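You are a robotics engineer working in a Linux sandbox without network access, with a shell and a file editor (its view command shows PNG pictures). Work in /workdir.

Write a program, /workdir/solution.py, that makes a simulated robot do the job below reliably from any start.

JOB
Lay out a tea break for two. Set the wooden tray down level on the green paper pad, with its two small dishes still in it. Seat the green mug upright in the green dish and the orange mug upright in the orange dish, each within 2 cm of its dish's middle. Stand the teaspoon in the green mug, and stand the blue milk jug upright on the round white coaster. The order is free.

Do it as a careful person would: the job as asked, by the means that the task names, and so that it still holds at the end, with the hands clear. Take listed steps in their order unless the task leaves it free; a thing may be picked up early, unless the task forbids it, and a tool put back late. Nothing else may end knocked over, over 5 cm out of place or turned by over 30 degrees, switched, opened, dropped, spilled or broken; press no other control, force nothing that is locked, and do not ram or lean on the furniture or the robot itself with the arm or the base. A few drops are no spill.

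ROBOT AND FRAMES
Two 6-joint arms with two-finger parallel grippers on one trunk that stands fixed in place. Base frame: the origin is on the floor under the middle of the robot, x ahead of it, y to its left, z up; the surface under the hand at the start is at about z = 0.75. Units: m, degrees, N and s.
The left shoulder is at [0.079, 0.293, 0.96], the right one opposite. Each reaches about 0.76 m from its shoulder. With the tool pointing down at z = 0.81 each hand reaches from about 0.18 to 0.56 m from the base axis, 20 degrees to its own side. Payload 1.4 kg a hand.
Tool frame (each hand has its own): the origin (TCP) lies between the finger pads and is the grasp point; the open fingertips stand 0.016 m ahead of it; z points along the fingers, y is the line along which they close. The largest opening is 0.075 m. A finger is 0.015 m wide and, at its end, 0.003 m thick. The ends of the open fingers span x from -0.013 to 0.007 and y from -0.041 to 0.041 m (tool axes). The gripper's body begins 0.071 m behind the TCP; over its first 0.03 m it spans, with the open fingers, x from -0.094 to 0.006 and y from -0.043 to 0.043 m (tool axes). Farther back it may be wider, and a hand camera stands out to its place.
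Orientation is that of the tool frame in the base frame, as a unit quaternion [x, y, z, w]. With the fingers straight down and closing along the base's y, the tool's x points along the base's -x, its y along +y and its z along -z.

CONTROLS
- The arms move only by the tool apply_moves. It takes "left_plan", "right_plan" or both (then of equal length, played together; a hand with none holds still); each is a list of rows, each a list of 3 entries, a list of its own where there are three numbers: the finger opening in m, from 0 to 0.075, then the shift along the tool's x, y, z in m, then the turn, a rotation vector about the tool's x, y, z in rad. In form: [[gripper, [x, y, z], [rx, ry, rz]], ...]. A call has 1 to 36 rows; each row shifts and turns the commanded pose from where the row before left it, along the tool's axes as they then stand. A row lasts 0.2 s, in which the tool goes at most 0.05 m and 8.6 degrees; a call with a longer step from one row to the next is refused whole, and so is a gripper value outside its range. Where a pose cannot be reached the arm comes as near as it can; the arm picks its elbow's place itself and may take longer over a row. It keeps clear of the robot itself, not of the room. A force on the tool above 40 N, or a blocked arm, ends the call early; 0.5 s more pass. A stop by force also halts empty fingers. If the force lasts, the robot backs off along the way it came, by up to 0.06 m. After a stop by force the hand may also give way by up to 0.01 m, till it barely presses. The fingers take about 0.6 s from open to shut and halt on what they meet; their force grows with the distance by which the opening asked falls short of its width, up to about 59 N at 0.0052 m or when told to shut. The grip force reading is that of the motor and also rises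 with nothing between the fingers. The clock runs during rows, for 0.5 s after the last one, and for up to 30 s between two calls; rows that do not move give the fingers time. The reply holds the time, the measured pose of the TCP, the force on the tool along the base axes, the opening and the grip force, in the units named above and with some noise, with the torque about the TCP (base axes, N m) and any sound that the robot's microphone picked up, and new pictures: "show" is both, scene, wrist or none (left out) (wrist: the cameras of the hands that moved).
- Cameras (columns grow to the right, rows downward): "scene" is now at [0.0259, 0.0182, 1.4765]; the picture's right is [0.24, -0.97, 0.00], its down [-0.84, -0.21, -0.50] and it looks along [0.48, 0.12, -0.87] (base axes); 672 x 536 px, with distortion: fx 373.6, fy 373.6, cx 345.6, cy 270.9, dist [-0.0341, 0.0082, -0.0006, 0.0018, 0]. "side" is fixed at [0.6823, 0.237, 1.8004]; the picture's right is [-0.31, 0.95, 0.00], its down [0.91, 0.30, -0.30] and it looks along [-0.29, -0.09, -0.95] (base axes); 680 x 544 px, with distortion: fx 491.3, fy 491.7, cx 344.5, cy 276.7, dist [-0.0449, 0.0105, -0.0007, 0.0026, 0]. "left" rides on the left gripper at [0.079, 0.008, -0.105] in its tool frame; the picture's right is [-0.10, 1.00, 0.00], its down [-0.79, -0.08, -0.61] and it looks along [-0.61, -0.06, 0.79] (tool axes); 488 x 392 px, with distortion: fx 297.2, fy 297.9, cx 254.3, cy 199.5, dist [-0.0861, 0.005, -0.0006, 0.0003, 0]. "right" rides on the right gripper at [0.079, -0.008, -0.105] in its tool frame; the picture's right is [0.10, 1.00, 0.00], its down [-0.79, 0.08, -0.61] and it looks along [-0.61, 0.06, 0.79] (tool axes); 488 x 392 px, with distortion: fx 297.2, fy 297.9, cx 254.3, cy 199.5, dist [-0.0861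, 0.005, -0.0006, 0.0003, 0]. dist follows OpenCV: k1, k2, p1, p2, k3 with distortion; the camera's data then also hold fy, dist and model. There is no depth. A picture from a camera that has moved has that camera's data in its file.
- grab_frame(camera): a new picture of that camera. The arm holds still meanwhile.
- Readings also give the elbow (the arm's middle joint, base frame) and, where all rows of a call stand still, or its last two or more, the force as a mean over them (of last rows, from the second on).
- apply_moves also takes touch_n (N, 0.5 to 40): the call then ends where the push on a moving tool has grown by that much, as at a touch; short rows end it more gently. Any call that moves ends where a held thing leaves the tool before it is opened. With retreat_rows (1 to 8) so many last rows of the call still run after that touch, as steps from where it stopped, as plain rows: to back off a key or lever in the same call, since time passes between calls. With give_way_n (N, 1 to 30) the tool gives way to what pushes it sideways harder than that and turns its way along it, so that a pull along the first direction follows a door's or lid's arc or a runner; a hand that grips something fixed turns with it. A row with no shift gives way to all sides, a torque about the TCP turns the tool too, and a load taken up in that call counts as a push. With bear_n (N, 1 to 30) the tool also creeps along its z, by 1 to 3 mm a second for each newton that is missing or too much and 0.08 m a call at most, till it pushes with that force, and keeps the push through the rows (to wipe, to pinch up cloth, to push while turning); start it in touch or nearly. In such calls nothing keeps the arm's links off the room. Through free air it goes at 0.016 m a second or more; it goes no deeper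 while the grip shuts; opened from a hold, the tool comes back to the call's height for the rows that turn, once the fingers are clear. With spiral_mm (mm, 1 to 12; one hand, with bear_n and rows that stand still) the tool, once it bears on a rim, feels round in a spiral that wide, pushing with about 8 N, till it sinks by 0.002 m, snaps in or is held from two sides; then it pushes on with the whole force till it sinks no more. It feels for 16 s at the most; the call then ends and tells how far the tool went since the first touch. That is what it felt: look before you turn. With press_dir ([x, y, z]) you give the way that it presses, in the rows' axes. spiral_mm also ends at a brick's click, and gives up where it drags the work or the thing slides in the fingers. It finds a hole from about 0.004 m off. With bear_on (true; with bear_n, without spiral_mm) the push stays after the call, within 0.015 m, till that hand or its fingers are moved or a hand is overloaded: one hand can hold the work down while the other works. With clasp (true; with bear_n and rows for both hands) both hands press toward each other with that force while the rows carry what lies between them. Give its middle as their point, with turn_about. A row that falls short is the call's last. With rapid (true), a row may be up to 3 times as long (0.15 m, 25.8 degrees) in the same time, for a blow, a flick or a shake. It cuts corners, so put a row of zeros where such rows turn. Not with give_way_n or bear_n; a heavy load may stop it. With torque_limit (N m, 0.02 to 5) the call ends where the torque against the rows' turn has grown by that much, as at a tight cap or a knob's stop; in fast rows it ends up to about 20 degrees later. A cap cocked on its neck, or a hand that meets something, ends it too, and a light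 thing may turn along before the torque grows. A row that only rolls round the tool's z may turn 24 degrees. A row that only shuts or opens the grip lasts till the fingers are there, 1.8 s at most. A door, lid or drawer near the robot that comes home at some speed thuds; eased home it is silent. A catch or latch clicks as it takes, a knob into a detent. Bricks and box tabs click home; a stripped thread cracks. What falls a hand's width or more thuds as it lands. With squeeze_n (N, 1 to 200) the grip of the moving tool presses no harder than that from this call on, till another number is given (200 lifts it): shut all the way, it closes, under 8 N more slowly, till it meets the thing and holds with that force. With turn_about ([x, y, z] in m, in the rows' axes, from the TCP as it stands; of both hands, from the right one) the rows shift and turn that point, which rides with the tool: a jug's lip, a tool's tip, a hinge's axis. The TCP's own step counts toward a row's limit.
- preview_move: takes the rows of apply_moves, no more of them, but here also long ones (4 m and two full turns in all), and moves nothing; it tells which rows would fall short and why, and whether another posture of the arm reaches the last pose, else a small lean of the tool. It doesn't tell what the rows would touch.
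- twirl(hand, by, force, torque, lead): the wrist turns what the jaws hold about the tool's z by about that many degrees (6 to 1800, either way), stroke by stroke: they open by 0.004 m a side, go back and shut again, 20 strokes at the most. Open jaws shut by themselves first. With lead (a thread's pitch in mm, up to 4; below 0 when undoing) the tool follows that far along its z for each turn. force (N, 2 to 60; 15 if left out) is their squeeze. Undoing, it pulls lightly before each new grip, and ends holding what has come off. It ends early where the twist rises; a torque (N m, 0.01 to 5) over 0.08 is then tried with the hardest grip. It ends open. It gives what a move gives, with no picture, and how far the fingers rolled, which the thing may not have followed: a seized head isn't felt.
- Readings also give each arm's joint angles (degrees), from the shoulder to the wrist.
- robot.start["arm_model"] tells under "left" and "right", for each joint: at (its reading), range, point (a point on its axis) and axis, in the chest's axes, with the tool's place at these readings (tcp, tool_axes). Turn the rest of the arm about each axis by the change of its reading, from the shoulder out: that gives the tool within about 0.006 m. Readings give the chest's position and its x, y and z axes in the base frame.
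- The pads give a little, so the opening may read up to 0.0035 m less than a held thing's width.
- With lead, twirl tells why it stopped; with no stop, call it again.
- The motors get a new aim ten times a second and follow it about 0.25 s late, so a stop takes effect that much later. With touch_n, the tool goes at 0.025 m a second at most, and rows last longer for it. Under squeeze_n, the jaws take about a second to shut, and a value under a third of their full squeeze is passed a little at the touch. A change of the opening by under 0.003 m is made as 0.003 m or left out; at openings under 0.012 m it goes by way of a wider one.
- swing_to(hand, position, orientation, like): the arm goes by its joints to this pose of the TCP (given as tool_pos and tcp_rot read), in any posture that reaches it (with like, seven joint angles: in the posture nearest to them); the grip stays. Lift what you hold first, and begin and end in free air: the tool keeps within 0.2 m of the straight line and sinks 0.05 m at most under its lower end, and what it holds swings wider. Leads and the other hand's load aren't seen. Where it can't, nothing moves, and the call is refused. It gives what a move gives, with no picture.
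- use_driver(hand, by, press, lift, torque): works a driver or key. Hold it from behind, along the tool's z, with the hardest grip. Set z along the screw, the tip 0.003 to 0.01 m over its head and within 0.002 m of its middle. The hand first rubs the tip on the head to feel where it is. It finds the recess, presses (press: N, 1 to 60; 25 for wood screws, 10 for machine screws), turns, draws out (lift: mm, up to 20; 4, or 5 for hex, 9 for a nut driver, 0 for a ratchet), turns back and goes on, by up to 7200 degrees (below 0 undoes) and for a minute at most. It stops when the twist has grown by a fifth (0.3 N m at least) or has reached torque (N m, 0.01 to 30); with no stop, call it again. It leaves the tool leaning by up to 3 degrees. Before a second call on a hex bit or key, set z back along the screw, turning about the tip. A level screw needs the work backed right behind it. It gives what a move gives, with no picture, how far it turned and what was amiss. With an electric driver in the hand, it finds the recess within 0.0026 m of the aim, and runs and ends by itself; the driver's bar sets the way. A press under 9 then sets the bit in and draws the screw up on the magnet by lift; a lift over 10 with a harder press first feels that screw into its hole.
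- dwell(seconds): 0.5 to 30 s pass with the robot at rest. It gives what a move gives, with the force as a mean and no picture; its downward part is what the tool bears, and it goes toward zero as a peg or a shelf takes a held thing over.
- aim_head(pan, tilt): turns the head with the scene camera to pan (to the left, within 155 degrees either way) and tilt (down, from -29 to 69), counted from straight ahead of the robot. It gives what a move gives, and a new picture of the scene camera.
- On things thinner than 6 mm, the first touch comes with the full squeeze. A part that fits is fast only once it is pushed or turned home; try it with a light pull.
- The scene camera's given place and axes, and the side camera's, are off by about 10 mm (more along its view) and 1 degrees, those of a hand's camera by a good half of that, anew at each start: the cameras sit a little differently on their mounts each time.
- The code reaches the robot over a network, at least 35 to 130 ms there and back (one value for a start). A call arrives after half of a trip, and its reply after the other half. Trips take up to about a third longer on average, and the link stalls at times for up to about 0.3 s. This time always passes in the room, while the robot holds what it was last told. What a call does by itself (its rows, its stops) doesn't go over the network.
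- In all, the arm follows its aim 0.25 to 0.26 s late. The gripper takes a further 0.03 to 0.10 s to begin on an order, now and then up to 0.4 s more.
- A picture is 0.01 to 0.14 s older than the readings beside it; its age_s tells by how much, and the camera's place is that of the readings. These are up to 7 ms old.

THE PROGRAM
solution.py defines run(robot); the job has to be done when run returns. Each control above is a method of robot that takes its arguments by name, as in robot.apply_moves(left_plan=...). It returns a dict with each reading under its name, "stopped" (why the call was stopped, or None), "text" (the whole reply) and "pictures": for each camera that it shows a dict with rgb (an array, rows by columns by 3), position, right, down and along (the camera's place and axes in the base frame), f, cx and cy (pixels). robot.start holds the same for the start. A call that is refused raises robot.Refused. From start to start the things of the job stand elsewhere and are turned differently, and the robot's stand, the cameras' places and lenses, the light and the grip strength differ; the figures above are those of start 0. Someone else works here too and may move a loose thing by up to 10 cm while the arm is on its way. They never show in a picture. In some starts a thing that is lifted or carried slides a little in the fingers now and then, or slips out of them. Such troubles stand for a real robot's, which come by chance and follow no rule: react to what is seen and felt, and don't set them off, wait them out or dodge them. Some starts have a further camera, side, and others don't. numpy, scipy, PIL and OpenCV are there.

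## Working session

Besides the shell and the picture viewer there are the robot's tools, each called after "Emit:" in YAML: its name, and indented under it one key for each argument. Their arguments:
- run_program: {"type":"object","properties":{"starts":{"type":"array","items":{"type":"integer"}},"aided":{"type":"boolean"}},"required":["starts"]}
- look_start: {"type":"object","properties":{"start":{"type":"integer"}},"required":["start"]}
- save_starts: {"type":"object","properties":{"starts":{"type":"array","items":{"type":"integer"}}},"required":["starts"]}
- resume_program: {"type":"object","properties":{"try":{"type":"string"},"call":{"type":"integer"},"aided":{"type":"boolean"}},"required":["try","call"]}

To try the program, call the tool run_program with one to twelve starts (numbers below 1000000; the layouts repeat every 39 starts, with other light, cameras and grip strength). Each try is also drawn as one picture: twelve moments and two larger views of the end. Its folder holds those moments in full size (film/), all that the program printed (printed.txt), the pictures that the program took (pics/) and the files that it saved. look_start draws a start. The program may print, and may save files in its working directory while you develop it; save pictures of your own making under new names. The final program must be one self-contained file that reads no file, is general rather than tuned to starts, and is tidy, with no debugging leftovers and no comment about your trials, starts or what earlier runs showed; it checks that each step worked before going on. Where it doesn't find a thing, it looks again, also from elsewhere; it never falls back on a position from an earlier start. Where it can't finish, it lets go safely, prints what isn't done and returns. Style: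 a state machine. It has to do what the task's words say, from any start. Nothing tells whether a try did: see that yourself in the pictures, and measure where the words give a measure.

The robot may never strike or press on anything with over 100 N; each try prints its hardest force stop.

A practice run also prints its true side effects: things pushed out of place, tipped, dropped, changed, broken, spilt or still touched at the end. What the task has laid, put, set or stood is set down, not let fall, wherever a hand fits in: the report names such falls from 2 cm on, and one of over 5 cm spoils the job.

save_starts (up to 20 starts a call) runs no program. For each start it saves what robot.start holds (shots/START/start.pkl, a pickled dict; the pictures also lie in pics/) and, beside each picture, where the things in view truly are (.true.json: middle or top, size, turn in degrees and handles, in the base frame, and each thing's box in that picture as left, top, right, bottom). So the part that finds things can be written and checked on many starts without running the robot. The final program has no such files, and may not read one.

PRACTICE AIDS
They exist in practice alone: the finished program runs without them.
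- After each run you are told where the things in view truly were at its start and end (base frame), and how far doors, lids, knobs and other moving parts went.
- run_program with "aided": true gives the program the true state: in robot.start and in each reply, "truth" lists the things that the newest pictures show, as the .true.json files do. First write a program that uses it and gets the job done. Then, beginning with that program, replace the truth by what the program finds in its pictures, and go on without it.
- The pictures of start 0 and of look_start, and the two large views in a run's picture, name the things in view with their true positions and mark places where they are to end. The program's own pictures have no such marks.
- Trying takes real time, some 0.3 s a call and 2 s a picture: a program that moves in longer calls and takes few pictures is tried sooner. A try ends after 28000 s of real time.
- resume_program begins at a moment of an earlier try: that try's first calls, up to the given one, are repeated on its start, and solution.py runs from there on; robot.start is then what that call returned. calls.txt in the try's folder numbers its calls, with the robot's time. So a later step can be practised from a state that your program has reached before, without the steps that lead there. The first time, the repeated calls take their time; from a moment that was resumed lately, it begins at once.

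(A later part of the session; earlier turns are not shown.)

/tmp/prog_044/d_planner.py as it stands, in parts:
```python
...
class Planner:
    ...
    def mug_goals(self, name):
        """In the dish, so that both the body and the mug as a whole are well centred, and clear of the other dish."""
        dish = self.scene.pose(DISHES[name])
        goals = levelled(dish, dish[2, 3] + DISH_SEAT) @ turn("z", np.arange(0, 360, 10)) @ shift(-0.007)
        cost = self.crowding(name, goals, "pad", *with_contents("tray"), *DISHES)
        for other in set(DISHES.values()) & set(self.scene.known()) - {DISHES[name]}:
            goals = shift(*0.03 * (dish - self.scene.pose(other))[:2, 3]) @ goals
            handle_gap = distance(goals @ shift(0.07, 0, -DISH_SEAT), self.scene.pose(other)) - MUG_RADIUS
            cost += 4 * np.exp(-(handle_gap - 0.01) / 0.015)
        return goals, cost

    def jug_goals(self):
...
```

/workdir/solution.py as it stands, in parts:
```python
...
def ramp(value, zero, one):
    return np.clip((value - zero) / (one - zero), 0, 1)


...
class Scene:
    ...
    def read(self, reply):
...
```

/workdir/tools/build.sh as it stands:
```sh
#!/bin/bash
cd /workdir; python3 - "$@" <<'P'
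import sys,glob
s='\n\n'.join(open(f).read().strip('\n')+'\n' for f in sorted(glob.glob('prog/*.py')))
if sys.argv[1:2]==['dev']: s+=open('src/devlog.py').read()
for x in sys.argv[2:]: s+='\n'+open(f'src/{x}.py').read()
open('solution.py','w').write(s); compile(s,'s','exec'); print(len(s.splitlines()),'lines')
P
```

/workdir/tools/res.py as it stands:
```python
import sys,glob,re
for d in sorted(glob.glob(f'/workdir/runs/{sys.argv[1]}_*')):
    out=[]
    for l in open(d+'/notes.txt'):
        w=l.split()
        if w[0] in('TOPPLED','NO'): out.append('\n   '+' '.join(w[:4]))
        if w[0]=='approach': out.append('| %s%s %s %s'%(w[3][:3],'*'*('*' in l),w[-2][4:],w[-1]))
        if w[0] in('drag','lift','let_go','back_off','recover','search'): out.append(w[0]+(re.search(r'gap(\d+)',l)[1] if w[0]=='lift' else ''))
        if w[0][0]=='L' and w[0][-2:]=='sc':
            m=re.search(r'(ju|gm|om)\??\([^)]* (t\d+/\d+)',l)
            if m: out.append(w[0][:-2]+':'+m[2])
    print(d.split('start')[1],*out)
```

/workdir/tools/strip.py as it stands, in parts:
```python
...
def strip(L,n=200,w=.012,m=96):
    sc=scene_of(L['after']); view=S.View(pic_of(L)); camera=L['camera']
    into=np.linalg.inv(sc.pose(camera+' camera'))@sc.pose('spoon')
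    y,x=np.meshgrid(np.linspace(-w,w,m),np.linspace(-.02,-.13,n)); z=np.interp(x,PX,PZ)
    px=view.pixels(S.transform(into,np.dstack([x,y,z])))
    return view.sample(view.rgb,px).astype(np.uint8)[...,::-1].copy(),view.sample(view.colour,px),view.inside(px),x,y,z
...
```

Emit:
run_program:
  starts: [1146,1147,1148,1149,1150,1151,1152,1153,1154,1155,1156,1157]

```text
start 1146: the program ran to its end; ended at 353 s after 155 calls; force stops 0; side effects: none; picture: runs/045_start1146/film.png
truly, at the start (base frame, m): finished work tray middle [0.65, -0.098, 0.765], turned -90.0 degrees; paper pad middle [0.417, -0.066, 0.753], turned 178.0 degrees; mug middle [0.436, 0.277, 0.797], turned -90.0 degrees; clay trinket dish middle [0.635, -0.054, 0.764], turned -90.0 degrees; mug middle [0.343, -0.496, 0.797], turned -90.0 degrees; clay trinket dish middle [0.665, -0.142, 0.764], turned -90.0 degrees; teaspoon middle [0.577, -0.409, 0.757], turned 76.0 degrees; milk jug middle [0.652, 0.324, 0.8], turned 44.0 degrees; coaster blank middle [0.612, 0.173, 0.752], turned -153.0 degrees
truly, at the end (base frame, m): finished work tray middle [0.421, -0.066, 0.772], turned -91.0 degrees; paper pad middle [0.417, -0.066, 0.753], turned 178.0 degrees; mug middle [0.397, -0.021, 0.827], turned -176.0 degrees; clay trinket dish middle [0.406, -0.023, 0.771], turned -91.0 degrees; mug middle [0.446, -0.119, 0.827], turned -28.0 degrees; clay trinket dish middle [0.434, -0.111, 0.771], turned -91.0 degrees; teaspoon middle [0.436, -0.018, 0.851], turned 180.0 degrees; milk jug middle [0.63, 0.175, 0.805], turned 8.0 degrees; coaster blank middle [0.612, 0.173, 0.752], turned -153.0 degrees
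tries {'tray': 1, 'green mug': 1, 'orange mug': 2, 'jug': 1, 'spoon': 1} stops 0 t 353.0

start 1147: the program ran to its end; ended at 502 s after 226 calls; force stops 0; side effects: none; picture: runs/045_start1147/film.png
truly, at the start (base frame, m): finished work tray middle [0.65, -0.01, 0.765], turned -90.0 degrees; paper pad middle [0.423, 0.0, 0.753], turned -90.0 degrees; mug middle [0.38, 0.198, 0.797], turned -90.0 degrees; clay trinket dish middle [0.635, 0.034, 0.764], turned -90.0 degrees; mug middle [0.483, -0.2, 0.797], turned -90.0 degrees; clay trinket dish middle [0.665, -0.054, 0.764], turned -90.0 degrees; teaspoon middle [0.662, -0.347, 0.757], turned 71.0 degrees; milk jug middle [0.583, 0.395, 0.8], turned 71.0 degrees; coaster blank middle [0.744, 0.303, 0.752], turned -121.0 degrees
truly, at the end (base frame, m): finished work tray middle [0.429, 0.003, 0.772], turned -89.0 degrees; paper pad middle [0.423, 0.0, 0.753], turned -90.0 degrees; mug middle [0.418, 0.056, 0.827], turned 57.0 degrees; clay trinket dish middle [0.413, 0.047, 0.771], turned -89.0 degrees; mug middle [0.458, -0.047, 0.827], turned -24.0 degrees; clay trinket dish middle [0.445, -0.041, 0.771], turned -89.0 degrees; teaspoon middle [0.431, 0.043, 0.851], turned 180.0 degrees; milk jug middle [0.764, 0.312, 0.805], turned 19.0 degrees; coaster blank middle [0.744, 0.303, 0.752], turned -121.0 degrees
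tries {'tray': 1, 'green mug': 1, 'orange mug': 1, 'jug': 1, 'spoon': 5} stops 0 t 502.4

start 1148: the program ran to its end; ended at 374 s after 175 calls; force stops 0; side effects: none; picture: runs/045_start1148/film.png
truly, at the start (base frame, m): finished work tray middle [0.7, -0.019, 0.765], turned -90.0 degrees; paper pad middle [0.471, 0.005, 0.753], turned -169.0 degrees; mug middle [0.443, 0.291, 0.797], turned -90.0 degrees; clay trinket dish middle [0.685, 0.025, 0.764], turned -90.0 degrees; mug middle [0.421, -0.307, 0.797], turned -90.0 degrees; clay trinket dish middle [0.715, -0.063, 0.764], turned -90.0 degrees; teaspoon middle [0.672, -0.262, 0.757], turned -149.0 degrees; milk jug middle [0.551, 0.284, 0.8], turned -97.0 degrees; coaster blank middle [0.716, 0.403, 0.752], turned -90.0 degrees
truly, at the end (base frame, m): finished work tray middle [0.474, 0.01, 0.772], turned -77.0 degrees; paper pad middle [0.471, 0.005, 0.753], turned -169.0 degrees; mug middle [0.438, 0.049, 0.827], turned -168.0 degrees; clay trinket dish middle [0.45, 0.048, 0.771], turned -77.0 degrees; mug middle [0.51, -0.031, 0.827], turned 16.0 degrees; clay trinket dish middle [0.499, -0.03, 0.771], turned -77.0 degrees; teaspoon middle [0.472, 0.068, 0.851], turned -145.0 degrees; milk jug middle [0.701, 0.398, 0.805], turned -163.0 degrees; coaster blank middle [0.716, 0.403, 0.752], turned -90.0 degrees
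tries {'tray': 1, 'green mug': 1, 'orange mug': 2, 'jug': 1, 'spoon': 2} stops 1 t 374.3

start 1149: the program ran to its end; ended at 299 s after 139 calls; force stops 0; side effects: none; picture: runs/045_start1149/film.png
truly, at the start (base frame, m): finished work tray middle [0.65, 0.007, 0.765], turned -90.0 degrees; paper pad middle [0.402, -0.049, 0.753], turned 93.0 degrees; mug middle [0.433, 0.267, 0.797], turned -90.0 degrees; clay trinket dish middle [0.635, 0.051, 0.764], turned -90.0 degrees; mug middle [0.447, -0.381, 0.797], turned -90.0 degrees; clay trinket dish middle [0.665, -0.037, 0.764], turned -90.0 degrees; teaspoon middle [0.617, -0.373, 0.757], turned 14.0 degrees; milk jug middle [0.559, 0.281, 0.8], turned 125.0 degrees; coaster blank middle [0.704, 0.192, 0.752], turned -65.0 degrees
truly, at the end (base frame, m): finished work tray middle [0.403, -0.048, 0.772], turned -86.0 degrees; paper pad middle [0.402, -0.049, 0.753], turned 93.0 degrees; mug middle [0.373, -0.007, 0.827], turned -165.0 degrees; clay trinket dish middle [0.384, -0.006, 0.771], turned -84.0 degrees; mug middle [0.428, -0.103, 0.827], turned -61.0 degrees; clay trinket dish middle [0.421, -0.091, 0.771], turned -86.0 degrees; teaspoon middle [0.414, -0.012, 0.853], turned 156.0 degrees; milk jug middle [0.688, 0.198, 0.805], turned 162.0 degrees; coaster blank middle [0.704, 0.192, 0.752], turned -65.0 degrees
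tries {'tray': 1, 'green mug': 1, 'orange mug': 1, 'jug': 1, 'spoon': 1} stops 0 t 298.5

start 1150: the program ran to its end; ended at 367 s after 179 calls; force stops 0; side effects: none; picture: runs/045_start1150/film.png
truly, at the start (base frame, m): finished work tray middle [0.65, 0.011, 0.765], turned -90.0 degrees; paper pad middle [0.389, -0.007, 0.753], turned -4.0 degrees; mug middle [0.446, 0.266, 0.797], turned -90.0 degrees; clay trinket dish middle [0.635, 0.055, 0.764], turned -90.0 degrees; mug middle [0.548, -0.304, 0.797], turned -90.0 degrees; clay trinket dish middle [0.665, -0.033, 0.764], turned -90.0 degrees; teaspoon middle [0.606, -0.133, 0.757], turned -174.0 degrees; milk jug middle [0.58, 0.257, 0.8], turned -168.0 degrees; coaster blank middle [0.714, 0.4, 0.752], turned -8.0 degrees
truly, at the end (base frame, m): finished work tray middle [0.392, -0.008, 0.772], turned -96.0 degrees; paper pad middle [0.389, -0.007, 0.753], turned -4.0 degrees; mug middle [0.369, 0.043, 0.827], turned 167.0 degrees; clay trinket dish middle [0.38, 0.039, 0.771], turned -93.0 degrees; mug middle [0.395, -0.064, 0.827], turned -127.0 degrees; clay trinket dish middle [0.402, -0.052, 0.771], turned -94.0 degrees; teaspoon middle [0.403, 0.05, 0.85], turned -145.0 degrees; milk jug middle [0.703, 0.395, 0.805], turned -162.0 degrees; coaster blank middle [0.714, 0.4, 0.752], turned -8.0 degrees
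tries {'tray': 1, 'green mug': 1, 'orange mug': 2, 'jug': 1, 'spoon': 2} stops 0 t 366.7

start 1151: the program ran to its end; ended at 403 s after 179 calls; force stops 0; side effects: none; picture: runs/045_start1151/film.png
truly, at the start (base frame, m): finished work tray middle [0.55, -0.103, 0.765], turned -90.0 degrees; paper pad middle [0.3, -0.144, 0.753], turned -10.0 degrees; mug middle [0.427, 0.084, 0.797], turned -90.0 degrees; clay trinket dish middle [0.535, -0.059, 0.764], turned -90.0 degrees; mug middle [0.241, -0.425, 0.797], turned -90.0 degrees; clay trinket dish middle [0.565, -0.147, 0.764], turned -90.0 degrees; teaspoon middle [0.413, -0.44, 0.757], turned -115.0 degrees; milk jug middle [0.346, 0.307, 0.8], turned 71.0 degrees; coaster blank middle [0.698, 0.182, 0.752], turned 36.0 degrees
truly, at the end (base frame, m): finished work tray middle [0.303, -0.146, 0.772], turned -100.0 degrees; paper pad middle [0.3, -0.144, 0.753], turned -10.0 degrees; mug middle [0.285, -0.1, 0.827], turned -169.0 degrees; clay trinket dish middle [0.296, -0.1, 0.771], turned -99.0 degrees; mug middle [0.324, -0.202, 0.827], turned -40.0 degrees; clay trinket dish middle [0.315, -0.192, 0.771], turned -99.0 degrees; teaspoon middle [0.31, -0.077, 0.851], turned -104.0 degrees; milk jug middle [0.72, 0.181, 0.805], turned 1.0 degrees; coaster blank middle [0.698, 0.182, 0.752], turned 36.0 degrees
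tries {'tray': 2, 'green mug': 1, 'orange mug': 2, 'jug': 2, 'spoon': 1} stops 1 t 402.6

start 1152: the program ran to its end; ended at 412 s after 183 calls; force stops 0; side effects: none; picture: runs/045_start1152/film.png
truly, at the start (base frame, m): finished work tray middle [0.65, -0.041, 0.765], turned -90.0 degrees; paper pad middle [0.423, -0.031, 0.753], turned -90.0 degrees; mug middle [0.333, 0.164, 0.797], turned -90.0 degrees; clay trinket dish middle [0.635, 0.003, 0.764], turned -90.0 degrees; mug middle [0.366, -0.26, 0.797], turned -90.0 degrees; clay trinket dish middle [0.665, -0.085, 0.764], turned -90.0 degrees; teaspoon middle [0.654, -0.342, 0.757], turned -89.0 degrees; milk jug middle [0.611, 0.373, 0.8], turned 87.0 degrees; coaster blank middle [0.727, 0.24, 0.752], turned -119.0 degrees
truly, at the end (base frame, m): finished work tray middle [0.424, -0.03, 0.772], turned -90.0 degrees; paper pad middle [0.423, -0.031, 0.753], turned -90.0 degrees; mug middle [0.412, 0.029, 0.827], turned 74.0 degrees; clay trinket dish middle [0.409, 0.013, 0.771], turned -90.0 degrees; mug middle [0.452, -0.08, 0.827], turned -19.0 degrees; clay trinket dish middle [0.438, -0.075, 0.771], turned -90.0 degrees; teaspoon middle [0.422, -0.005, 0.851], turned 155.0 degrees; milk jug middle [0.748, 0.245, 0.805], turned 17.0 degrees; coaster blank middle [0.727, 0.24, 0.752], turned -119.0 degrees
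tries {'tray': 2, 'green mug': 1, 'orange mug': 1, 'jug': 1, 'spoon': 2} stops 0 t 412.0

start 1153: the program ran to its end; ended at 351 s after 158 calls; force stops 0; side effects: none; picture: runs/045_start1153/film.png
truly, at the start (base frame, m): finished work tray middle [0.65, 0.074, 0.765], turned -90.0 degrees; paper pad middle [0.405, 0.074, 0.753], turned -170.0 degrees; mug middle [0.416, 0.445, 0.797], turned -90.0 degrees; clay trinket dish middle [0.635, 0.118, 0.764], turned -90.0 degrees; mug middle [0.396, -0.302, 0.797], turned -90.0 degrees; clay trinket dish middle [0.665, 0.03, 0.764], turned -90.0 degrees; teaspoon middle [0.556, -0.299, 0.757], turned -174.0 degrees; milk jug middle [0.554, 0.37, 0.8], turned 82.0 degrees; coaster blank middle [0.688, 0.281, 0.752], turned 10.0 degrees
truly, at the end (base frame, m): finished work tray middle [0.408, 0.071, 0.772], turned -79.0 degrees; paper pad middle [0.405, 0.074, 0.753], turned -169.0 degrees; mug middle [0.372, 0.112, 0.827], turned -178.0 degrees; clay trinket dish middle [0.385, 0.111, 0.771], turned -80.0 degrees; mug middle [0.444, 0.029, 0.827], turned -2.0 degrees; clay trinket dish middle [0.431, 0.031, 0.771], turned -79.0 degrees; teaspoon middle [0.412, 0.123, 0.852], turned -150.0 degrees; milk jug middle [0.707, 0.288, 0.805], turned 17.0 degrees; coaster blank middle [0.688, 0.281, 0.752], turned 10.0 degrees
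tries {'tray': 1, 'green mug': 2, 'orange mug': 1, 'jug': 1, 'spoon': 1} stops 0 t 350.6

start 1154: the program ran to its end; ended at 435 s after 193 calls; force stops 0; side effects: none; picture: runs/045_start1154/film.png
truly, at the start (base frame, m): finished work tray middle [0.65, -0.104, 0.765], turned -90.0 degrees; paper pad middle [0.394, -0.072, 0.753], turned -3.0 degrees; mug middle [0.433, 0.209, 0.797], turned -90.0 degrees; clay trinket dish middle [0.635, -0.06, 0.764], turned -90.0 degrees; mug middle [0.431, -0.457, 0.797], turned -90.0 degrees; clay trinket dish middle [0.665, -0.148, 0.764], turned -90.0 degrees; teaspoon middle [0.644, -0.4, 0.757], turned 164.0 degrees; milk jug middle [0.54, 0.154, 0.8], turned -75.0 degrees; coaster blank middle [0.706, 0.081, 0.752], turned -127.0 degrees
truly, at the end (base frame, m): finished work tray middle [0.399, -0.071, 0.772], turned -93.0 degrees; paper pad middle [0.394, -0.072, 0.753], turned -3.0 degrees; mug middle [0.375, -0.024, 0.827], turned 180.0 degrees; clay trinket dish middle [0.386, -0.027, 0.771], turned -93.0 degrees; mug middle [0.42, -0.126, 0.827], turned -46.0 degrees; clay trinket dish middle [0.412, -0.115, 0.771], turned -93.0 degrees; teaspoon middle [0.413, -0.021, 0.85], turned -173.0 degrees; milk jug middle [0.727, 0.068, 0.805], turned -37.0 degrees; coaster blank middle [0.706, 0.081, 0.752], turned -127.0 degrees
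tries {'tray': 2, 'green mug': 1, 'orange mug': 1, 'jug': 1, 'spoon': 2} stops 0 t 435.4

start 1155: the program ran to its end; ended at 343 s after 155 calls; force stops 0; side effects: none; picture: runs/045_start1155/film.png
truly, at the start (base frame, m): finished work tray middle [0.6, -0.198, 0.765], turned -90.0 degrees; paper pad middle [0.36, -0.185, 0.753], turned -166.0 degrees; mug middle [0.257, 0.132, 0.797], turned -90.0 degrees; clay trinket dish middle [0.585, -0.154, 0.764], turned -90.0 degrees; mug middle [0.328, -0.538, 0.797], turned -90.0 degrees; clay trinket dish middle [0.615, -0.242, 0.764], turned -90.0 degrees; teaspoon middle [0.385, -0.408, 0.757], turned 23.0 degrees; milk jug middle [0.413, 0.07, 0.8], turned -94.0 degrees; coaster blank middle [0.652, -0.011, 0.752], turned -47.0 degrees
truly, at the end (base frame, m): finished work tray middle [0.361, -0.184, 0.772], turned -76.0 degrees; paper pad middle [0.36, -0.185, 0.753], turned -166.0 degrees; mug middle [0.323, -0.144, 0.827], turned -178.0 degrees; clay trinket dish middle [0.336, -0.145, 0.771], turned -76.0 degrees; mug middle [0.387, -0.239, 0.827], turned -94.0 degrees; clay trinket dish middle [0.386, -0.223, 0.771], turned -76.0 degrees; teaspoon middle [0.361, -0.153, 0.851], turned 166.0 degrees; milk jug middle [0.67, -0.027, 0.805], turned -48.0 degrees; coaster blank middle [0.652, -0.011, 0.752], turned -47.0 degrees
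tries {'tray': 1, 'green mug': 1, 'orange mug': 3, 'jug': 1, 'spoon': 1} stops 0 t 343.1

start 1156: the program ran to its end; ended at 289 s after 134 calls; force stops 0; side effects: none; picture: runs/045_start1156/film.png
truly, at the start (base frame, m): finished work tray middle [0.55, -0.062, 0.765], turned -90.0 degrees; paper pad middle [0.323, -0.052, 0.753], turned -90.0 degrees; mug middle [0.312, 0.151, 0.797], turned -90.0 degrees; clay trinket dish middle [0.535, -0.018, 0.764], turned -90.0 degrees; mug middle [0.347, -0.274, 0.797], turned -90.0 degrees; clay trinket dish middle [0.565, -0.106, 0.764], turned -90.0 degrees; teaspoon middle [0.522, -0.208, 0.757], turned 9.0 degrees; milk jug middle [0.523, 0.276, 0.8], turned 93.0 degrees; coaster blank middle [0.732, 0.158, 0.752], turned -127.0 degrees
truly, at the end (base frame, m): finished work tray middle [0.324, -0.051, 0.772], turned -91.0 degrees; paper pad middle [0.321, -0.052, 0.753], turned -90.0 degrees; mug middle [0.319, 0.007, 0.827], turned 59.0 degrees; clay trinket dish middle [0.307, -0.009, 0.771], turned -90.0 degrees; mug middle [0.349, -0.108, 0.827], turned -54.0 degrees; clay trinket dish middle [0.339, -0.095, 0.771], turned -91.0 degrees; teaspoon middle [0.292, 0.009, 0.852], turned -58.0 degrees; milk jug middle [0.747, 0.169, 0.805], turned 18.0 degrees; coaster blank middle [0.732, 0.158, 0.752], turned -127.0 degrees
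tries {'tray': 1, 'green mug': 1, 'orange mug': 1, 'jug': 1, 'spoon': 1} stops 0 t 289.1

start 1157: the program ran to its end; ended at 394 s after 167 calls; force stops 0; side effects: none; picture: runs/045_start1157/film.png
truly, at the start (base frame, m): finished work tray middle [0.65, -0.063, 0.765], turned -90.0 degrees; paper pad middle [0.413, 0.087, 0.753], turned -1.0 degrees; mug middle [0.488, 0.309, 0.797], turned -90.0 degrees; clay trinket dish middle [0.635, -0.019, 0.764], turned -90.0 degrees; mug middle [0.358, -0.216, 0.797], turned -90.0 degrees; clay trinket dish middle [0.665, -0.107, 0.764], turned -90.0 degrees; teaspoon middle [0.546, -0.361, 0.757], turned -56.0 degrees; milk jug middle [0.652, 0.274, 0.8], turned 89.0 degrees; coaster blank middle [0.766, 0.117, 0.752], turned -65.0 degrees
truly, at the end (base frame, m): finished work tray middle [0.414, 0.089, 0.772], turned -91.0 degrees; paper pad middle [0.413, 0.087, 0.753], turned -1.0 degrees; mug middle [0.388, 0.137, 0.827], turned 172.0 degrees; clay trinket dish middle [0.4, 0.133, 0.771], turned -90.0 degrees; mug middle [0.424, 0.033, 0.827], turned -122.0 degrees; clay trinket dish middle [0.429, 0.044, 0.771], turned -90.0 degrees; teaspoon middle [0.426, 0.131, 0.85], turned 170.0 degrees; milk jug middle [0.786, 0.12, 0.805], turned 18.0 degrees; coaster blank middle [0.766, 0.117, 0.752], turned -65.0 degrees
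tries {'tray': 1, 'green mug': 1, 'orange mug': 2, 'jug': 1, 'spoon': 1} stops 0 t 393.8
```

```bash
cd /workdir && ls runs/045_start1147 && ls runs/045_start1147/film | head -20 && OMP_NUM_THREADS=1 python3 tools/res.py 045 2>&1 | tail -14; cat runs/045_start1147/printed.txt; grep -h "STOPPED" runs/045_start*/notes.txt | cut -c1-200
```

```text
calls.txt
film
film.png
log.pkl
looks.pkl
notes.txt
pics
printed.txt
solution.py
00_0s.png
01_43s.png
02_76s.png
03_94s.png
04_133s.png
05_178s.png
06_237s.png
07_299s.png
08_383s.png
09_419s.png
10_476s.png
11_502s.png
1146 | tra 2.7 tilt35 lift5 let_go | gre 0.4 tilt10 lift7 let_go | ora 0.2 tilt0 back_off | ora 0.4 tilt10 lift6 let_go | jug 0.2 tilt49 lift61 let_go | spo 2.4 tilt0 lift7 let_go
1147 | tra 6.3 tilt35 lift5 let_go | gre 0.2 tilt0 lift8 let_go | ora 0.3 tilt10 lift6 let_go | jug 0.3 tilt60 lift60 let_go | spo* 2.8 tilt40 lift2 let_go | spo* 1.9 tilt20 lift6 let_go | spo 0.5 tilt10 back_off | spo 1.4 tilt9 lift1 let_go | spo 1.8 tilt0 lift7 let_go
1148 | tra 4.7 tilt45 lift5 let_go | gre 0.3 tilt9 lift7 let_go | ora 0.6 tilt19 lift6 recover back_off | ora 0.7 tilt10 lift6 let_go | jug 0.4 tilt49 lift61 let_go | spo* 2.2 tilt39 lift6 let_go | spo 0.5 tilt9 lift7 let_go
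1149 | tra 2.2 tilt45 lift5 let_go | gre 0.3 tilt0 lift7 let_go | ora 0.2 tilt0 lift7 let_go | jug 0.3 tilt50 lift61 let_go | spo 0.8 tilt30 lift7 let_go
1150 | tra 4.5 tilt45 lift5 let_go | gre 0.3 tilt10 lift7 let_go | ora 0.4 tilt10 back_off | ora 0.4 tilt10 lift6 let_go | jug 0.4 tilt54 lift61 let_go | spo* 1.7 tilt29 lift6 let_go | spo 0.6 tilt10 lift8 let_go
1151 | tra 2.0 tilt9 lift5 recover back_off | tra 2.9 tilt4 lift5 let_go | gre 0.4 tilt10 lift6 let_go | ora 0.2 tilt0 back_off | ora 0.1 tilt0 lift8 let_go | jug 0.3 tilt55 lift61 let_go | jug 0.3 tilt56 lift60 let_go | spo 1.0 tilt30 lift7 let_go
1152 | tra 3.5 tilt25 back_off | tra 5.7 tilt29 lift5 let_go | gre 0.2 tilt0 lift7 let_go | ora 0.3 tilt10 lift6 let_go | jug 0.3 tilt55 lift61 let_go | spo* 4.4 tilt40 lift1 let_go | spo 1.0 tilt29 lift7 let_go
1153 | tra 1.9 tilt30 lift5 let_go | gre 0.2 tilt0 back_off | gre 0.3 tilt9 lift7 let_go | ora 0.4 tilt9 lift7 let_go | jug 0.2 tilt50 lift62 let_go | spo 2.0 tilt19 lift7 let_go
1154 | tra 1.4 tilt24 back_off | tra 2.9 tilt35 lift5 let_go | gre 0.3 tilt10 lift6 let_go | ora 0.2 tilt0 lift8 let_go | jug 0.4 tilt60 lift60 let_go | spo* 1.9 tilt39 lift6 let_go | spo 0.7 tilt0 lift7 let_go
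1155 | tra 1.1 tilt9 lift5 let_go | gre 0.4 tilt9 lift6 let_go | ora 0.2 tilt0 back_off | ora 0.3 tilt9 back_off | ora 0.5 tilt9 lift6 let_go | jug 0.3 tilt59 lift60 let_go | spo 1.0 tilt30 lift8 let_go
1156 | tra 1.7 tilt20 lift5 let_go | gre 0.2 tilt0 lift8 let_go | ora 0.2 tilt0 lift7 let_go | jug 0.6 tilt60 lift59 let_go | spo 1.2 tilt29 lift8 let_go
1157 | tra 1.6 tilt34 lift5 let_go | gre 0.2 tilt10 lift6 let_go | ora 0.5 tilt9 back_off | ora 0.6 tilt20 lift6 let_go | jug 1.2 tilt70 lift60 let_go | spo 1.1 tilt20 lift8 let_go
tries {'tray': 1, 'green mug': 1, 'orange mug': 1, 'jug': 1, 'spoon': 5} stops 0 t 502.4
   STOPPED 71 stopped in row 7 (right hand): the held thing left the tool; the comma
   STOPPED 16 stopped in row 9 (right hand): the held thing left the tool; the comma
```

View /workdir/runs/045_start1147/film.png

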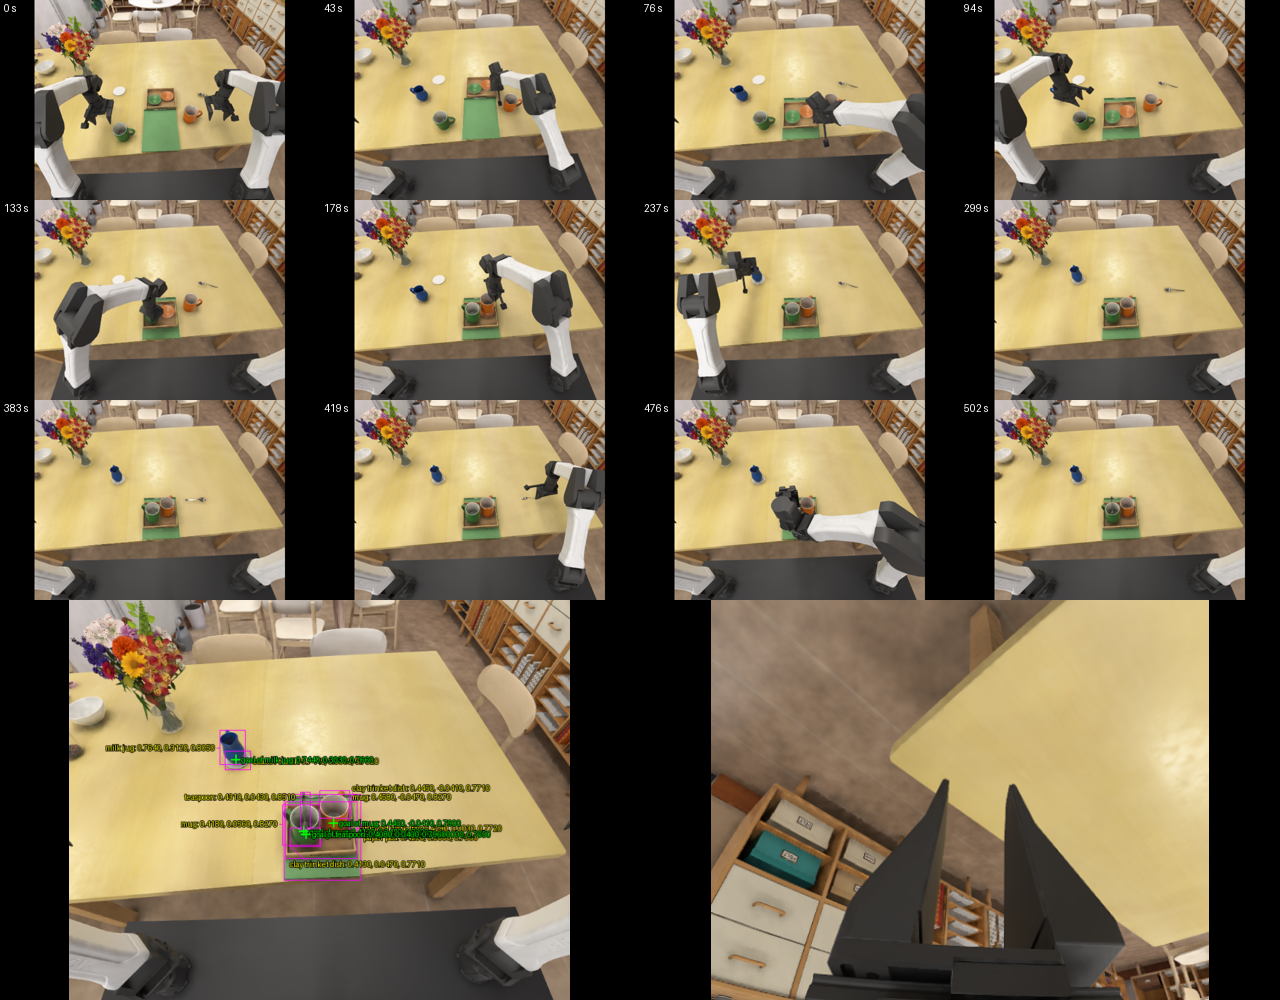

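```bash
cd /workdir && cat > tools/measure.py <<'P'
"""stdin rows: start | tray x y z yaw | pad x y yaw | gmug x y z yaw | gdish x y | omug x y z yaw | odish x y | spoon x y z | jug x y z yaw | coaster x y"""
import sys, numpy as np
def R(a): a=np.radians(a); return np.array([[np.cos(a),-np.sin(a)],[np.sin(a),np.cos(a)]])
def axis(m): return m[:2]-R(m[3])@[0.0187,0]
for row in sys.stdin:
    if not row.strip(): continue
    n,*f=row.split('|'); tray,pad,gm,gd,om,od,sp,jug,co=[np.array(x.split(),float) for x in f]
    # truth turn: tray's long side along its x; pad's long side along its y if |.|: try both and report the one that fits the film
    corners=np.array([(a*0.1,b*0.085) for a in(-1,1) for b in(-1,1)])@R(tray[3]).T+tray[:2]
    loc=abs((corners-pad[:2])@R(pad[2])).max(0)
    m=max(min(0.1405-loc[0],0.106-loc[1]),min(0.106-loc[0],0.1405-loc[1]))
    d=lambda a,b: 100*np.hypot(*(a[:2]-b[:2]))
    ok=d(tray,pad)<3.5 and abs(tray[2]-.772)<.002 and max(d(gm,gd),d(om,od),d(axis(gm),gd),d(axis(om),od))<2 and abs(gm[2]-.827)<.002 and abs(om[2]-.827)<.002 and d(sp,axis(gm))<3.9 and .84<sp[2]<.87 and d(axis(jug),co)<2 and abs(jug[2]-.805)<.002
    print(n.strip(),'OK ' if ok else 'BAD',f'tray {d(tray,pad):.1f} (edge room {100*m:.1f})  green mid {d(gm,gd):.1f} axis {d(axis(gm),gd):.1f}  orange mid {d(om,od):.1f} axis {d(axis(om),od):.1f}  spoon {d(sp,axis(gm)):.1f} z{sp[2]}  jug {d(axis(jug),co):.1f}')
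P
python3 tools/measure.py <<'E'
1146|.421 -.066 .772 -91|.417 -.066 178|.397 -.021 .827 -176|.406 -.023|.446 -.119 .827 -28|.434 -.111|.436 -.018 .851|.63 .175 .805 8|.612 .173
1147|.429 .003 .772 -89|.423 0 -90|.418 .056 .827 57|.413 .047|.458 -.047 .827 -24|.445 -.041|.431 .043 .851|.764 .312 .805 19|.744 .303
1148|.474 .01 .772 -77|.471 .005 -169|.438 .049 .827 -168|.45 .048|.51 -.031 .827 16|.499 -.03|.472 .068 .851|.701 .398 .805 -163|.716 .403
1149|.403 -.048 .772 -86|.402 -.049 93|.373 -.007 .827 -165|.384 -.006|.428 -.103 .827 -61|.421 -.091|.414 -.012 .853|.688 .198 .805 162|.704 .192
1150|.392 -.008 .772 -96|.389 -.007 -4|.369 .043 .827 167|.38 .039|.395 -.064 .827 -127|.402 -.052|.403 .05 .85|.703 .395 .805 -162|.714 .4
1151|.303 -.146 .772 -100|.3 -.144 -10|.285 -.1 .827 -169|.296 -.1|.324 -.202 .827 -40|.315 -.192|.31 -.077 .851|.72 .181 .805 1|.698 .182
1152|.424 -.03 .772 -90|.423 -.031 -90|.412 .029 .827 74|.409 .013|.452 -.08 .827 -19|.438 -.075|.422 -.005 .851|.748 .245 .805 17|.727 .24
1153|.408 .071 .772 -79|.405 .074 -169|.372 .112 .827 -178|.385 .111|.444 .029 .827 -2|.431 .031|.412 .123 .852|.707 .288 .805 17|.688 .281
1154|.399 -.071 .772 -93|.394 -.072 -3|.375 -.024 .827 180|.386 -.027|.42 -.126 .827 -46|.412 -.115|.413 -.021 .85|.727 .068 .805 -37|.706 .081
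1155|.361 -.184 .772 -76|.36 -.185 -166|.323 -.144 .827 -178|.336 -.145|.387 -.239 .827 -94|.386 -.223|.361 -.153 .851|.67 -.027 .805 -48|.652 -.011
1156|.324 -.051 .772 -91|.321 -.052 -90|.319 .007 .827 59|.307 -.009|.349 -.108 .827 -54|.339 -.095|.292 .009 .852|.747 .169 .805 18|.732 .158
1157|.414 .089 .772 -91|.413 .087 -1|.388 .137 .827 172|.4 .133|.424 .033 .827 -122|.429 .044|.426 .131 .85|.786 .12 .805 18|.766 .117
E
echo; cat runs/045_start1156/notes.txt | grep -A12 "gre" | head -50 | cut -c1-160
```

```text
1146 OK  tray 0.4 (edge room 1.5)  green mid 0.9 axis 1.0  orange mid 1.4 axis 0.5  spoon 2.0 z0.851  jug 0.1
1147 OK  tray 0.7 (edge room 1.3)  green mid 1.0 axis 0.8  orange mid 1.4 axis 0.4  spoon 2.3 z0.851  jug 0.4
1148 OK  tray 0.6 (edge room 1.4)  green mid 1.2 axis 0.8  orange mid 1.1 axis 0.9  spoon 2.2 z0.851  jug 0.3
1149 OK  tray 0.1 (edge room 1.8)  green mid 1.1 axis 0.8  orange mid 1.4 axis 0.5  spoon 2.5 z0.853  jug 0.2
1150 OK  tray 0.3 (edge room 1.4)  green mid 1.2 axis 0.7  orange mid 1.4 axis 0.5  spoon 1.9 z0.85  jug 0.7
1151 OK  tray 0.4 (edge room 1.8)  green mid 1.1 axis 0.8  orange mid 1.3 axis 0.6  spoon 2.1 z0.851  jug 0.4
1152 OK  tray 0.1 (edge room 2.0)  green mid 1.6 axis 0.3  orange mid 1.5 axis 0.4  spoon 2.2 z0.851  jug 0.3
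1153 OK  tray 0.4 (edge room 1.9)  green mid 1.3 axis 0.6  orange mid 1.3 axis 0.6  spoon 2.4 z0.852  jug 0.2
1154 OK  tray 0.5 (edge room 1.6)  green mid 1.1 axis 0.8  orange mid 1.4 axis 0.6  spoon 2.0 z0.85  jug 0.6
1155 OK  tray 0.1 (edge room 2.0)  green mid 1.3 axis 0.6  orange mid 1.6 axis 0.4  spoon 2.2 z0.851  jug 0.6
1156 BAD tray 0.3 (edge room 1.6)  green mid 2.0 axis 0.2  orange mid 1.6 axis 0.2  spoon 2.5 z0.852  jug 0.6
1157 OK  tray 0.2 (edge room 2.0)  green mid 1.3 axis 0.7  orange mid 1.2 axis 0.7  spoon 2.0 z0.85  jug 0.4

calibrate c29 t80 green mug l [ 250  522 1021] gap74.9
  L13le 
approach c31 t86 green mug l [ 218   77 1012] gap74.9 cost0.2 tilt0
  L14le 
  L15le 
grasp c35 t93 green mug l [351 164 873] gap40.0 off[  0   0 -40   0   0   0]
  L16le 
lift c38 t100 green mug l [350 165 833] gap8.3 off[0 0 0 0 0 0]
  L17le 
bring_near c40 t102 green mug l [350 165 866] gap8.3
  L18le 
carry c42 t112 green mug l [271 139 866] gap8.3
  L19sc 
  L20le 
  L21le 
set_down c47 t119 green mug l [273  11 896] gap8.3
  L22le 
let_go c50 t125 green mug l [277  11 866] gap8.3 off[ 0 -2  2]
  L23le 
survey c54 t131 
  L24sc 
approach c56 t138 orange mug r [ 246 -523 1019] gap25.6 cost0.2 tilt0
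  L25ri 
  L26ri 
grasp c60 t145 orange mug r [ 309 -271  872] gap39.6 off[  1   0 -39   0   0   0]
  L27ri 
lift c63 t152 orange mug r [ 311 -271  834] gap7.6 off[0 0 0 0 0 0]
  L28ri 
bring_near c65 t154 orange mug r [ 309 -271  866] gap7.6
  L29ri 
```

```bash
cd /workdir && rm -rf /tmp/prog_045 && cp -r prog /tmp/prog_045 && python3 - <<'P'
p='prog/d_planner.py'; s=open(p).read()
a="""            cost += 4 * np.exp(-(handle_gap - 0.01) / 0.015)
"""
b="""            cost += 4 * np.exp(-(handle_gap - 0.01) / 0.015)
            cost += 0.5 * ramp(handle_gap, 0.085, 0.12)   # with its handle straight outwards, it is centred less well
"""
assert s.count(a)==1
open(p,'w').write(s.replace(a,b))
P
tools/build.sh; awk 'length>120' solution.py; python3 /tmp/cmp/unused.py 2>&1 | tail; grep -n "print\|open(\|truth\|pickle\|import " solution.py; grep -n -i "start [0-9]\|trial\b.*#\|#.*\(trial\|run \|starts\)" solution.py; head -30 tools/testplan.py
```

```text
2119 lines
unused run
9:from collections import Counter
10:from copy import deepcopy
11:from dataclasses import dataclass, replace
12:from itertools import accumulate, chain, product
14:import cv2
15:import numpy as np
16:from scipy.spatial import cKDTree
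17:from scipy.spatial.transform import Rotation
2109:                print(f"Not done: the {name} is not in its place at the {support} ({why}).")
from dev import *
S=load('abd')
class Fake:
    def __init__(s,W):
        s.W=W; s.parent={k:None for k in W}; s.parent['green dish']=s.parent['orange dish']='tray'
    def is_bare(s,p,r): return np.full(len(p),True)
    def table_margin(s,p): return np.full(len(p),1.)
    def known(s): return list(s.W)
    def mugs_in_tray(s): return []
    def pose(s,n): return s.W[n]
    def move(s,n,T):
        for k in s.W:
            if s.parent.get(k)==n: s.W[k]=T@np.linalg.inv(s.W[n])@s.W[k]
        s.W[n]=T
def ang(T):
    return 'tilt%3.0f lean%3.0f'%(180-S.tilt_of(T),np.degrees(np.arcsin(T[2,1])))
for n in (map(int,sys.argv[1:]) if sys.argv[1:] else range(39)):
    sc=Fake(true_poses(S,truth(n))); P=S.Planner(sc); out=[]; t0=time.time()
    for name in ('tray','green mug','orange mug','jug','spoon'):
        for k in range(3):
            p=P.plan(name)
            if p is None: out.append(name+' NONE'); break
            a=sc.pose(p.name)@p.grasp; b=p.goal@p.hold
            out.append('%s%s %s %.1f %d/%d>%d'%(p.name[:3],'' if p.final else '~' if p.drags else '*',p.side[0],p.cost,round(180-S.tilt_of(a)),round(np.degrees(np.arcsin(a[2,1]))),round(180-S.tilt_of(b))))
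            if name=='tray': out[-1]+=' @%s'%np.round((p.grasp@S.shift(z=.016))[:2,3]*1000).astype(int)
            sc.move(p.name,p.goal)
            if p.final: break
    print(n,' | '.join(out),'%.0fs'%(time.time()-t0),flush=True)
```

```bash
cd /workdir && OMP_NUM_THREADS=1 timeout 560 python3 tools/testplan.py 2>&1 | cut -c1-210
```

```text
0 tra l 3.1 45/0>45 @[-82 -12] | gre l 0.2 10/0>10 | ora r 0.5 10/0>10 | jug l 0.2 55/0>55 | spo r 3.3 10/0>86 2s
1 tra l 3.0 45/0>45 @[-82 -12] | gre l 0.3 10/0>10 | ora r 0.5 10/0>10 | jug l 0.8 60/0>60 | spo r 1.2 30/0>55 1s
2 tra r 1.1 25/0>25 @[-82   0] | gre l 0.3 10/0>10 | ora r 0.2 0/0>0 | jug l 0.8 60/0>60 | spo r 2.7 20/0>87 1s
3 tra r 4.7 45/0>45 @[-35 -97] | gre l 0.4 10/0>10 | ora r 0.3 10/0>10 | jug l 7.2 80/0>80 | spo r 1.1 30/0>55 2s
4 tra r 1.4 20/0>20 @[-82   0] | gre r 0.6 20/0>20 | ora r 0.2 0/0>0 | jug l 0.5 55/0>55 | spo r 0.9 30/0>55 1s
5 ora* r 0.8 0/0>0 @[  5 -37] | tra r 4.5 40/0>40 @[-40 -97] | gre l 0.3 0/0>0 | ora r 0.4 10/0>10 | jug l 0.9 70/0>70 | spo* r 1.9 40/0>40 | spo r 0.6 0/0>85 4s
6 tra l 1.8 15/2>15 @[-82   0] | gre l 0.2 0/0>0 | ora l 0.3 10/0>10 | jug l 0.6 65/0>65 | spo* r 1.5 30/0>30 | spo r 0.5 0/0>85 3s
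7 tra r 4.5 40/0>40 @[-35 -97] | gre l 0.3 10/0>10 | ora r 0.4 10/0>10 | jug l 1.1 70/0>70 | spo* r 1.7 40/0>35 | spo r 0.5 10/0>75 3s
8 tra l 1.3 15/0>15 @[-82   0] | gre l 0.2 0/0>0 | ora r 0.3 0/0>0 | jug l 0.2 50/0>50 | spo* r 1.8 40/0>35 | spo r 0.6 10/0>75 4s
9 tra r 2.4 15/0>15 @[-82   0] | gre r 0.7 20/0>20 | ora r 0.2 0/0>0 | jug r 1.4 70/0>70 | spo r 0.7 20/0>65 1s
10 tra r 4.9 40/0>40 @[-40 -97] | gre l 0.3 10/0>10 | ora r 0.3 10/0>10 | jug l 0.2 50/0>50 | spo r 0.9 30/0>55 3s
11 tra l 2.4 0/0>0 @[-82   0] | gre l 0.2 0/0>0 | ora l 0.3 0/0>0 | jug l 0.3 50/0>50 | spo* r 2.8 40/0>40 | spo l 0.8 30/0>55 4s
12 tra r 1.1 20/0>20 @[-82   0] | gre r 0.3 10/0>10 | ora r 0.2 0/0>0 | jug l 0.2 45/0>45 | spo* r 2.9 12/6>12 | spo r 0.8 30/0>55 4s
13 tra l 2.8 40/0>40 @[-82 -12] | gre l 0.3 10/0>10 | ora r 0.4 10/0>10 | jug l 0.2 50/0>50 | spo* r 2.7 40/0>40 | spo r 0.6 0/0>85 4s
14 ora* r 0.5 10/0>10 @[-31 -20] | tra r 4.2 45/-4>45 @[-82   0] | gre l 0.2 0/0>0 | ora r 0.3 10/0>10 | jug l 0.8 60/0>60 | spo r 0.9 30/0>55 4s
15 tra r 1.6 35/0>35 @[-82   0] | gre l 0.3 0/0>0 | ora r 0.2 10/0>10 | jug l 0.2 50/0>50 | spo r 3.8 10/0>86 2s
16 ora* r 0.7 0/0>0 @[ 14 -34] | tra r 2.5 45/0>45 @[-82 -12] | gre l 0.3 0/0>0 | ora r 0.3 10/0>10 | jug l 0.3 60/0>60 | spo* r 3.5 40/-5>40 | spo r 0.7 20/0>65 5s
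17 tra r 4.5 40/0>40 @[-40 -97] | gre l 0.3 10/0>10 | ora r 0.6 20/0>20 | jug l 0.4 55/0>55 | spo* r 2.1 40/0>40 | spo r 0.6 0/0>85 2s
18 tra r 2.8 45/-2>45 @[-82   0] | gre l 0.3 0/0>0 | ora r 0.3 10/0>10 | jug l 0.3 50/0>50 | spo r 0.9 30/0>55 1s
19 tra r 3.4 40/-4>40 @[-82 -12] | gre l 0.3 10/0>10 | ora r 0.4 10/0>10 | jug l 0.4 55/0>55 | spo* r 1.6 30/0>30 | spo r 0.5 10/0>75 3s
20 tra r 2.7 5/0>5 @[-82   0] | gre l 0.4 10/0>10 | ora r 0.2 0/0>0 | jug l 0.3 55/0>55 | spo r 1.0 30/0>55 1s
21 tra r 4.2 30/-4>30 @[-82   0] | gre l 0.3 0/0>0 | ora r 0.3 10/0>10 | jug l 0.3 55/0>55 | spo* r 4.3 40/5>40 | spo r 0.9 30/0>55 4s
22 tra l 2.6 40/0>40 @[-82 -12] | gre l 0.2 0/0>0 | ora r 0.5 10/0>10 | jug l 0.2 50/0>50 | spo r 2.1 20/0>87 2s
23 tra r 1.7 35/0>35 @[-82   0] | gre l 0.3 0/0>0 | ora r 0.2 10/0>10 | jug l 0.3 60/0>60 | spo* r 1.8 40/0>35 | spo r 0.7 0/0>85 2s
24 tra r 1.2 10/0>10 @[-82   0] | gre r 0.4 10/0>10 | ora r 0.2 0/0>0 | jug l 0.3 55/0>55 | spo r 1.0 30/0>55 2s
25 tra r 1.5 20/0>20 @[-82   0] | gre l 0.2 0/0>0 | ora r 0.2 0/0>0 | jug l 0.5 60/0>60 | spo r 1.1 30/0>46 1s
26 tra r 2.0 40/0>40 @[-82   0] | gre l 0.3 10/0>10 | ora r 0.5 0/0>0 | jug l 1.5 70/0>70 | spo r 1.1 30/0>55 1s
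27 tra r 6.8 45/0>45 @[-40 -97] | gre l 0.6 20/0>20 | ora r 0.6 20/0>20 | jug l 0.5 60/0>60 | spo~ r 20.2 50/-48>50 | spo* r 3.1 40/5>40 | spo r 0.5 10/0>75 3s
28 tra r 2.5 35/0>35 @[-82   0] | gre l 0.2 0/0>0 | ora r 0.2 0/0>0 | jug l 0.3 60/0>60 | spo* r 2.3 40/0>40 | spo l 1.0 30/0>55 3s
29 tra r 1.1 20/0>20 @[-82   0] | gre l 0.4 0/0>0 | ora r 0.2 0/0>0 | jug l 0.2 45/0>45 | spo r 0.7 30/0>55 3s
30 tra r 3.4 5/0>5 @[82  0] | gre r 0.3 10/0>10 | ora r 0.2 0/0>0 | jug r 0.7 55/0>55 | spo* r 1.0 0/0>0 | spo r 0.8 30/0>55 3s
31 tra r 1.1 20/0>20 @[-82   0] | gre l 0.2 0/0>0 | ora r 0.2 0/0>0 | jug l 0.2 45/0>45 | spo r 2.6 10/0>77 3s
32 tra r 6.0 20/0>20 @[-82   0] | gre l 0.2 0/0>0 | ora r 0.2 0/0>0 | jug l 0.3 45/0>45 | spo r 0.9 30/0>55 4s
33 tra r 4.6 40/0>40 @[-35 -97] | gre r 0.5 10/0>10 | ora r 0.3 10/0>10 | jug l 2.0 70/0>70 | spo* r 1.4 30/0>25 | spo r 0.7 10/0>75 3s
34 tra r 2.8 15/0>15 @[82  0] | gre r 0.2 10/0>10 | ora r 0.2 0/0>0 | jug r 1.0 65/0>65 | spo r 0.9 20/0>56 1s
35 tra r 4.7 10/0>10 @[-82   0] | gre r 0.4 10/0>10 | ora r 0.2 0/0>0 | jug l 0.8 65/0>65 | spo r 0.9 30/0>55 5s
36 tra r 4.8 40/0>40 @[-35 -97] | gre r 2.0 40/0>40 | ora r 0.4 10/0>10 | jug l 0.3 50/0>50 | spo* r 2.4 40/0>40 | spo r 0.7 0/0>85 4s
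37 tra r 2.6 45/0>45 @[-82 -12] | gre l 0.3 0/0>0 | ora r 0.2 10/0>10 | jug l 7.0 75/0>75 | spo r 0.8 30/0>55 3s
38 tra r 2.2 40/0>40 @[-82 -12] | gre l 0.3 0/0>0 | ora r 0.3 10/0>10 | jug l 0.2 50/0>50 | spo* r 4.7 40/-5>40 | spo r 0.6 10/0>75 4s
```

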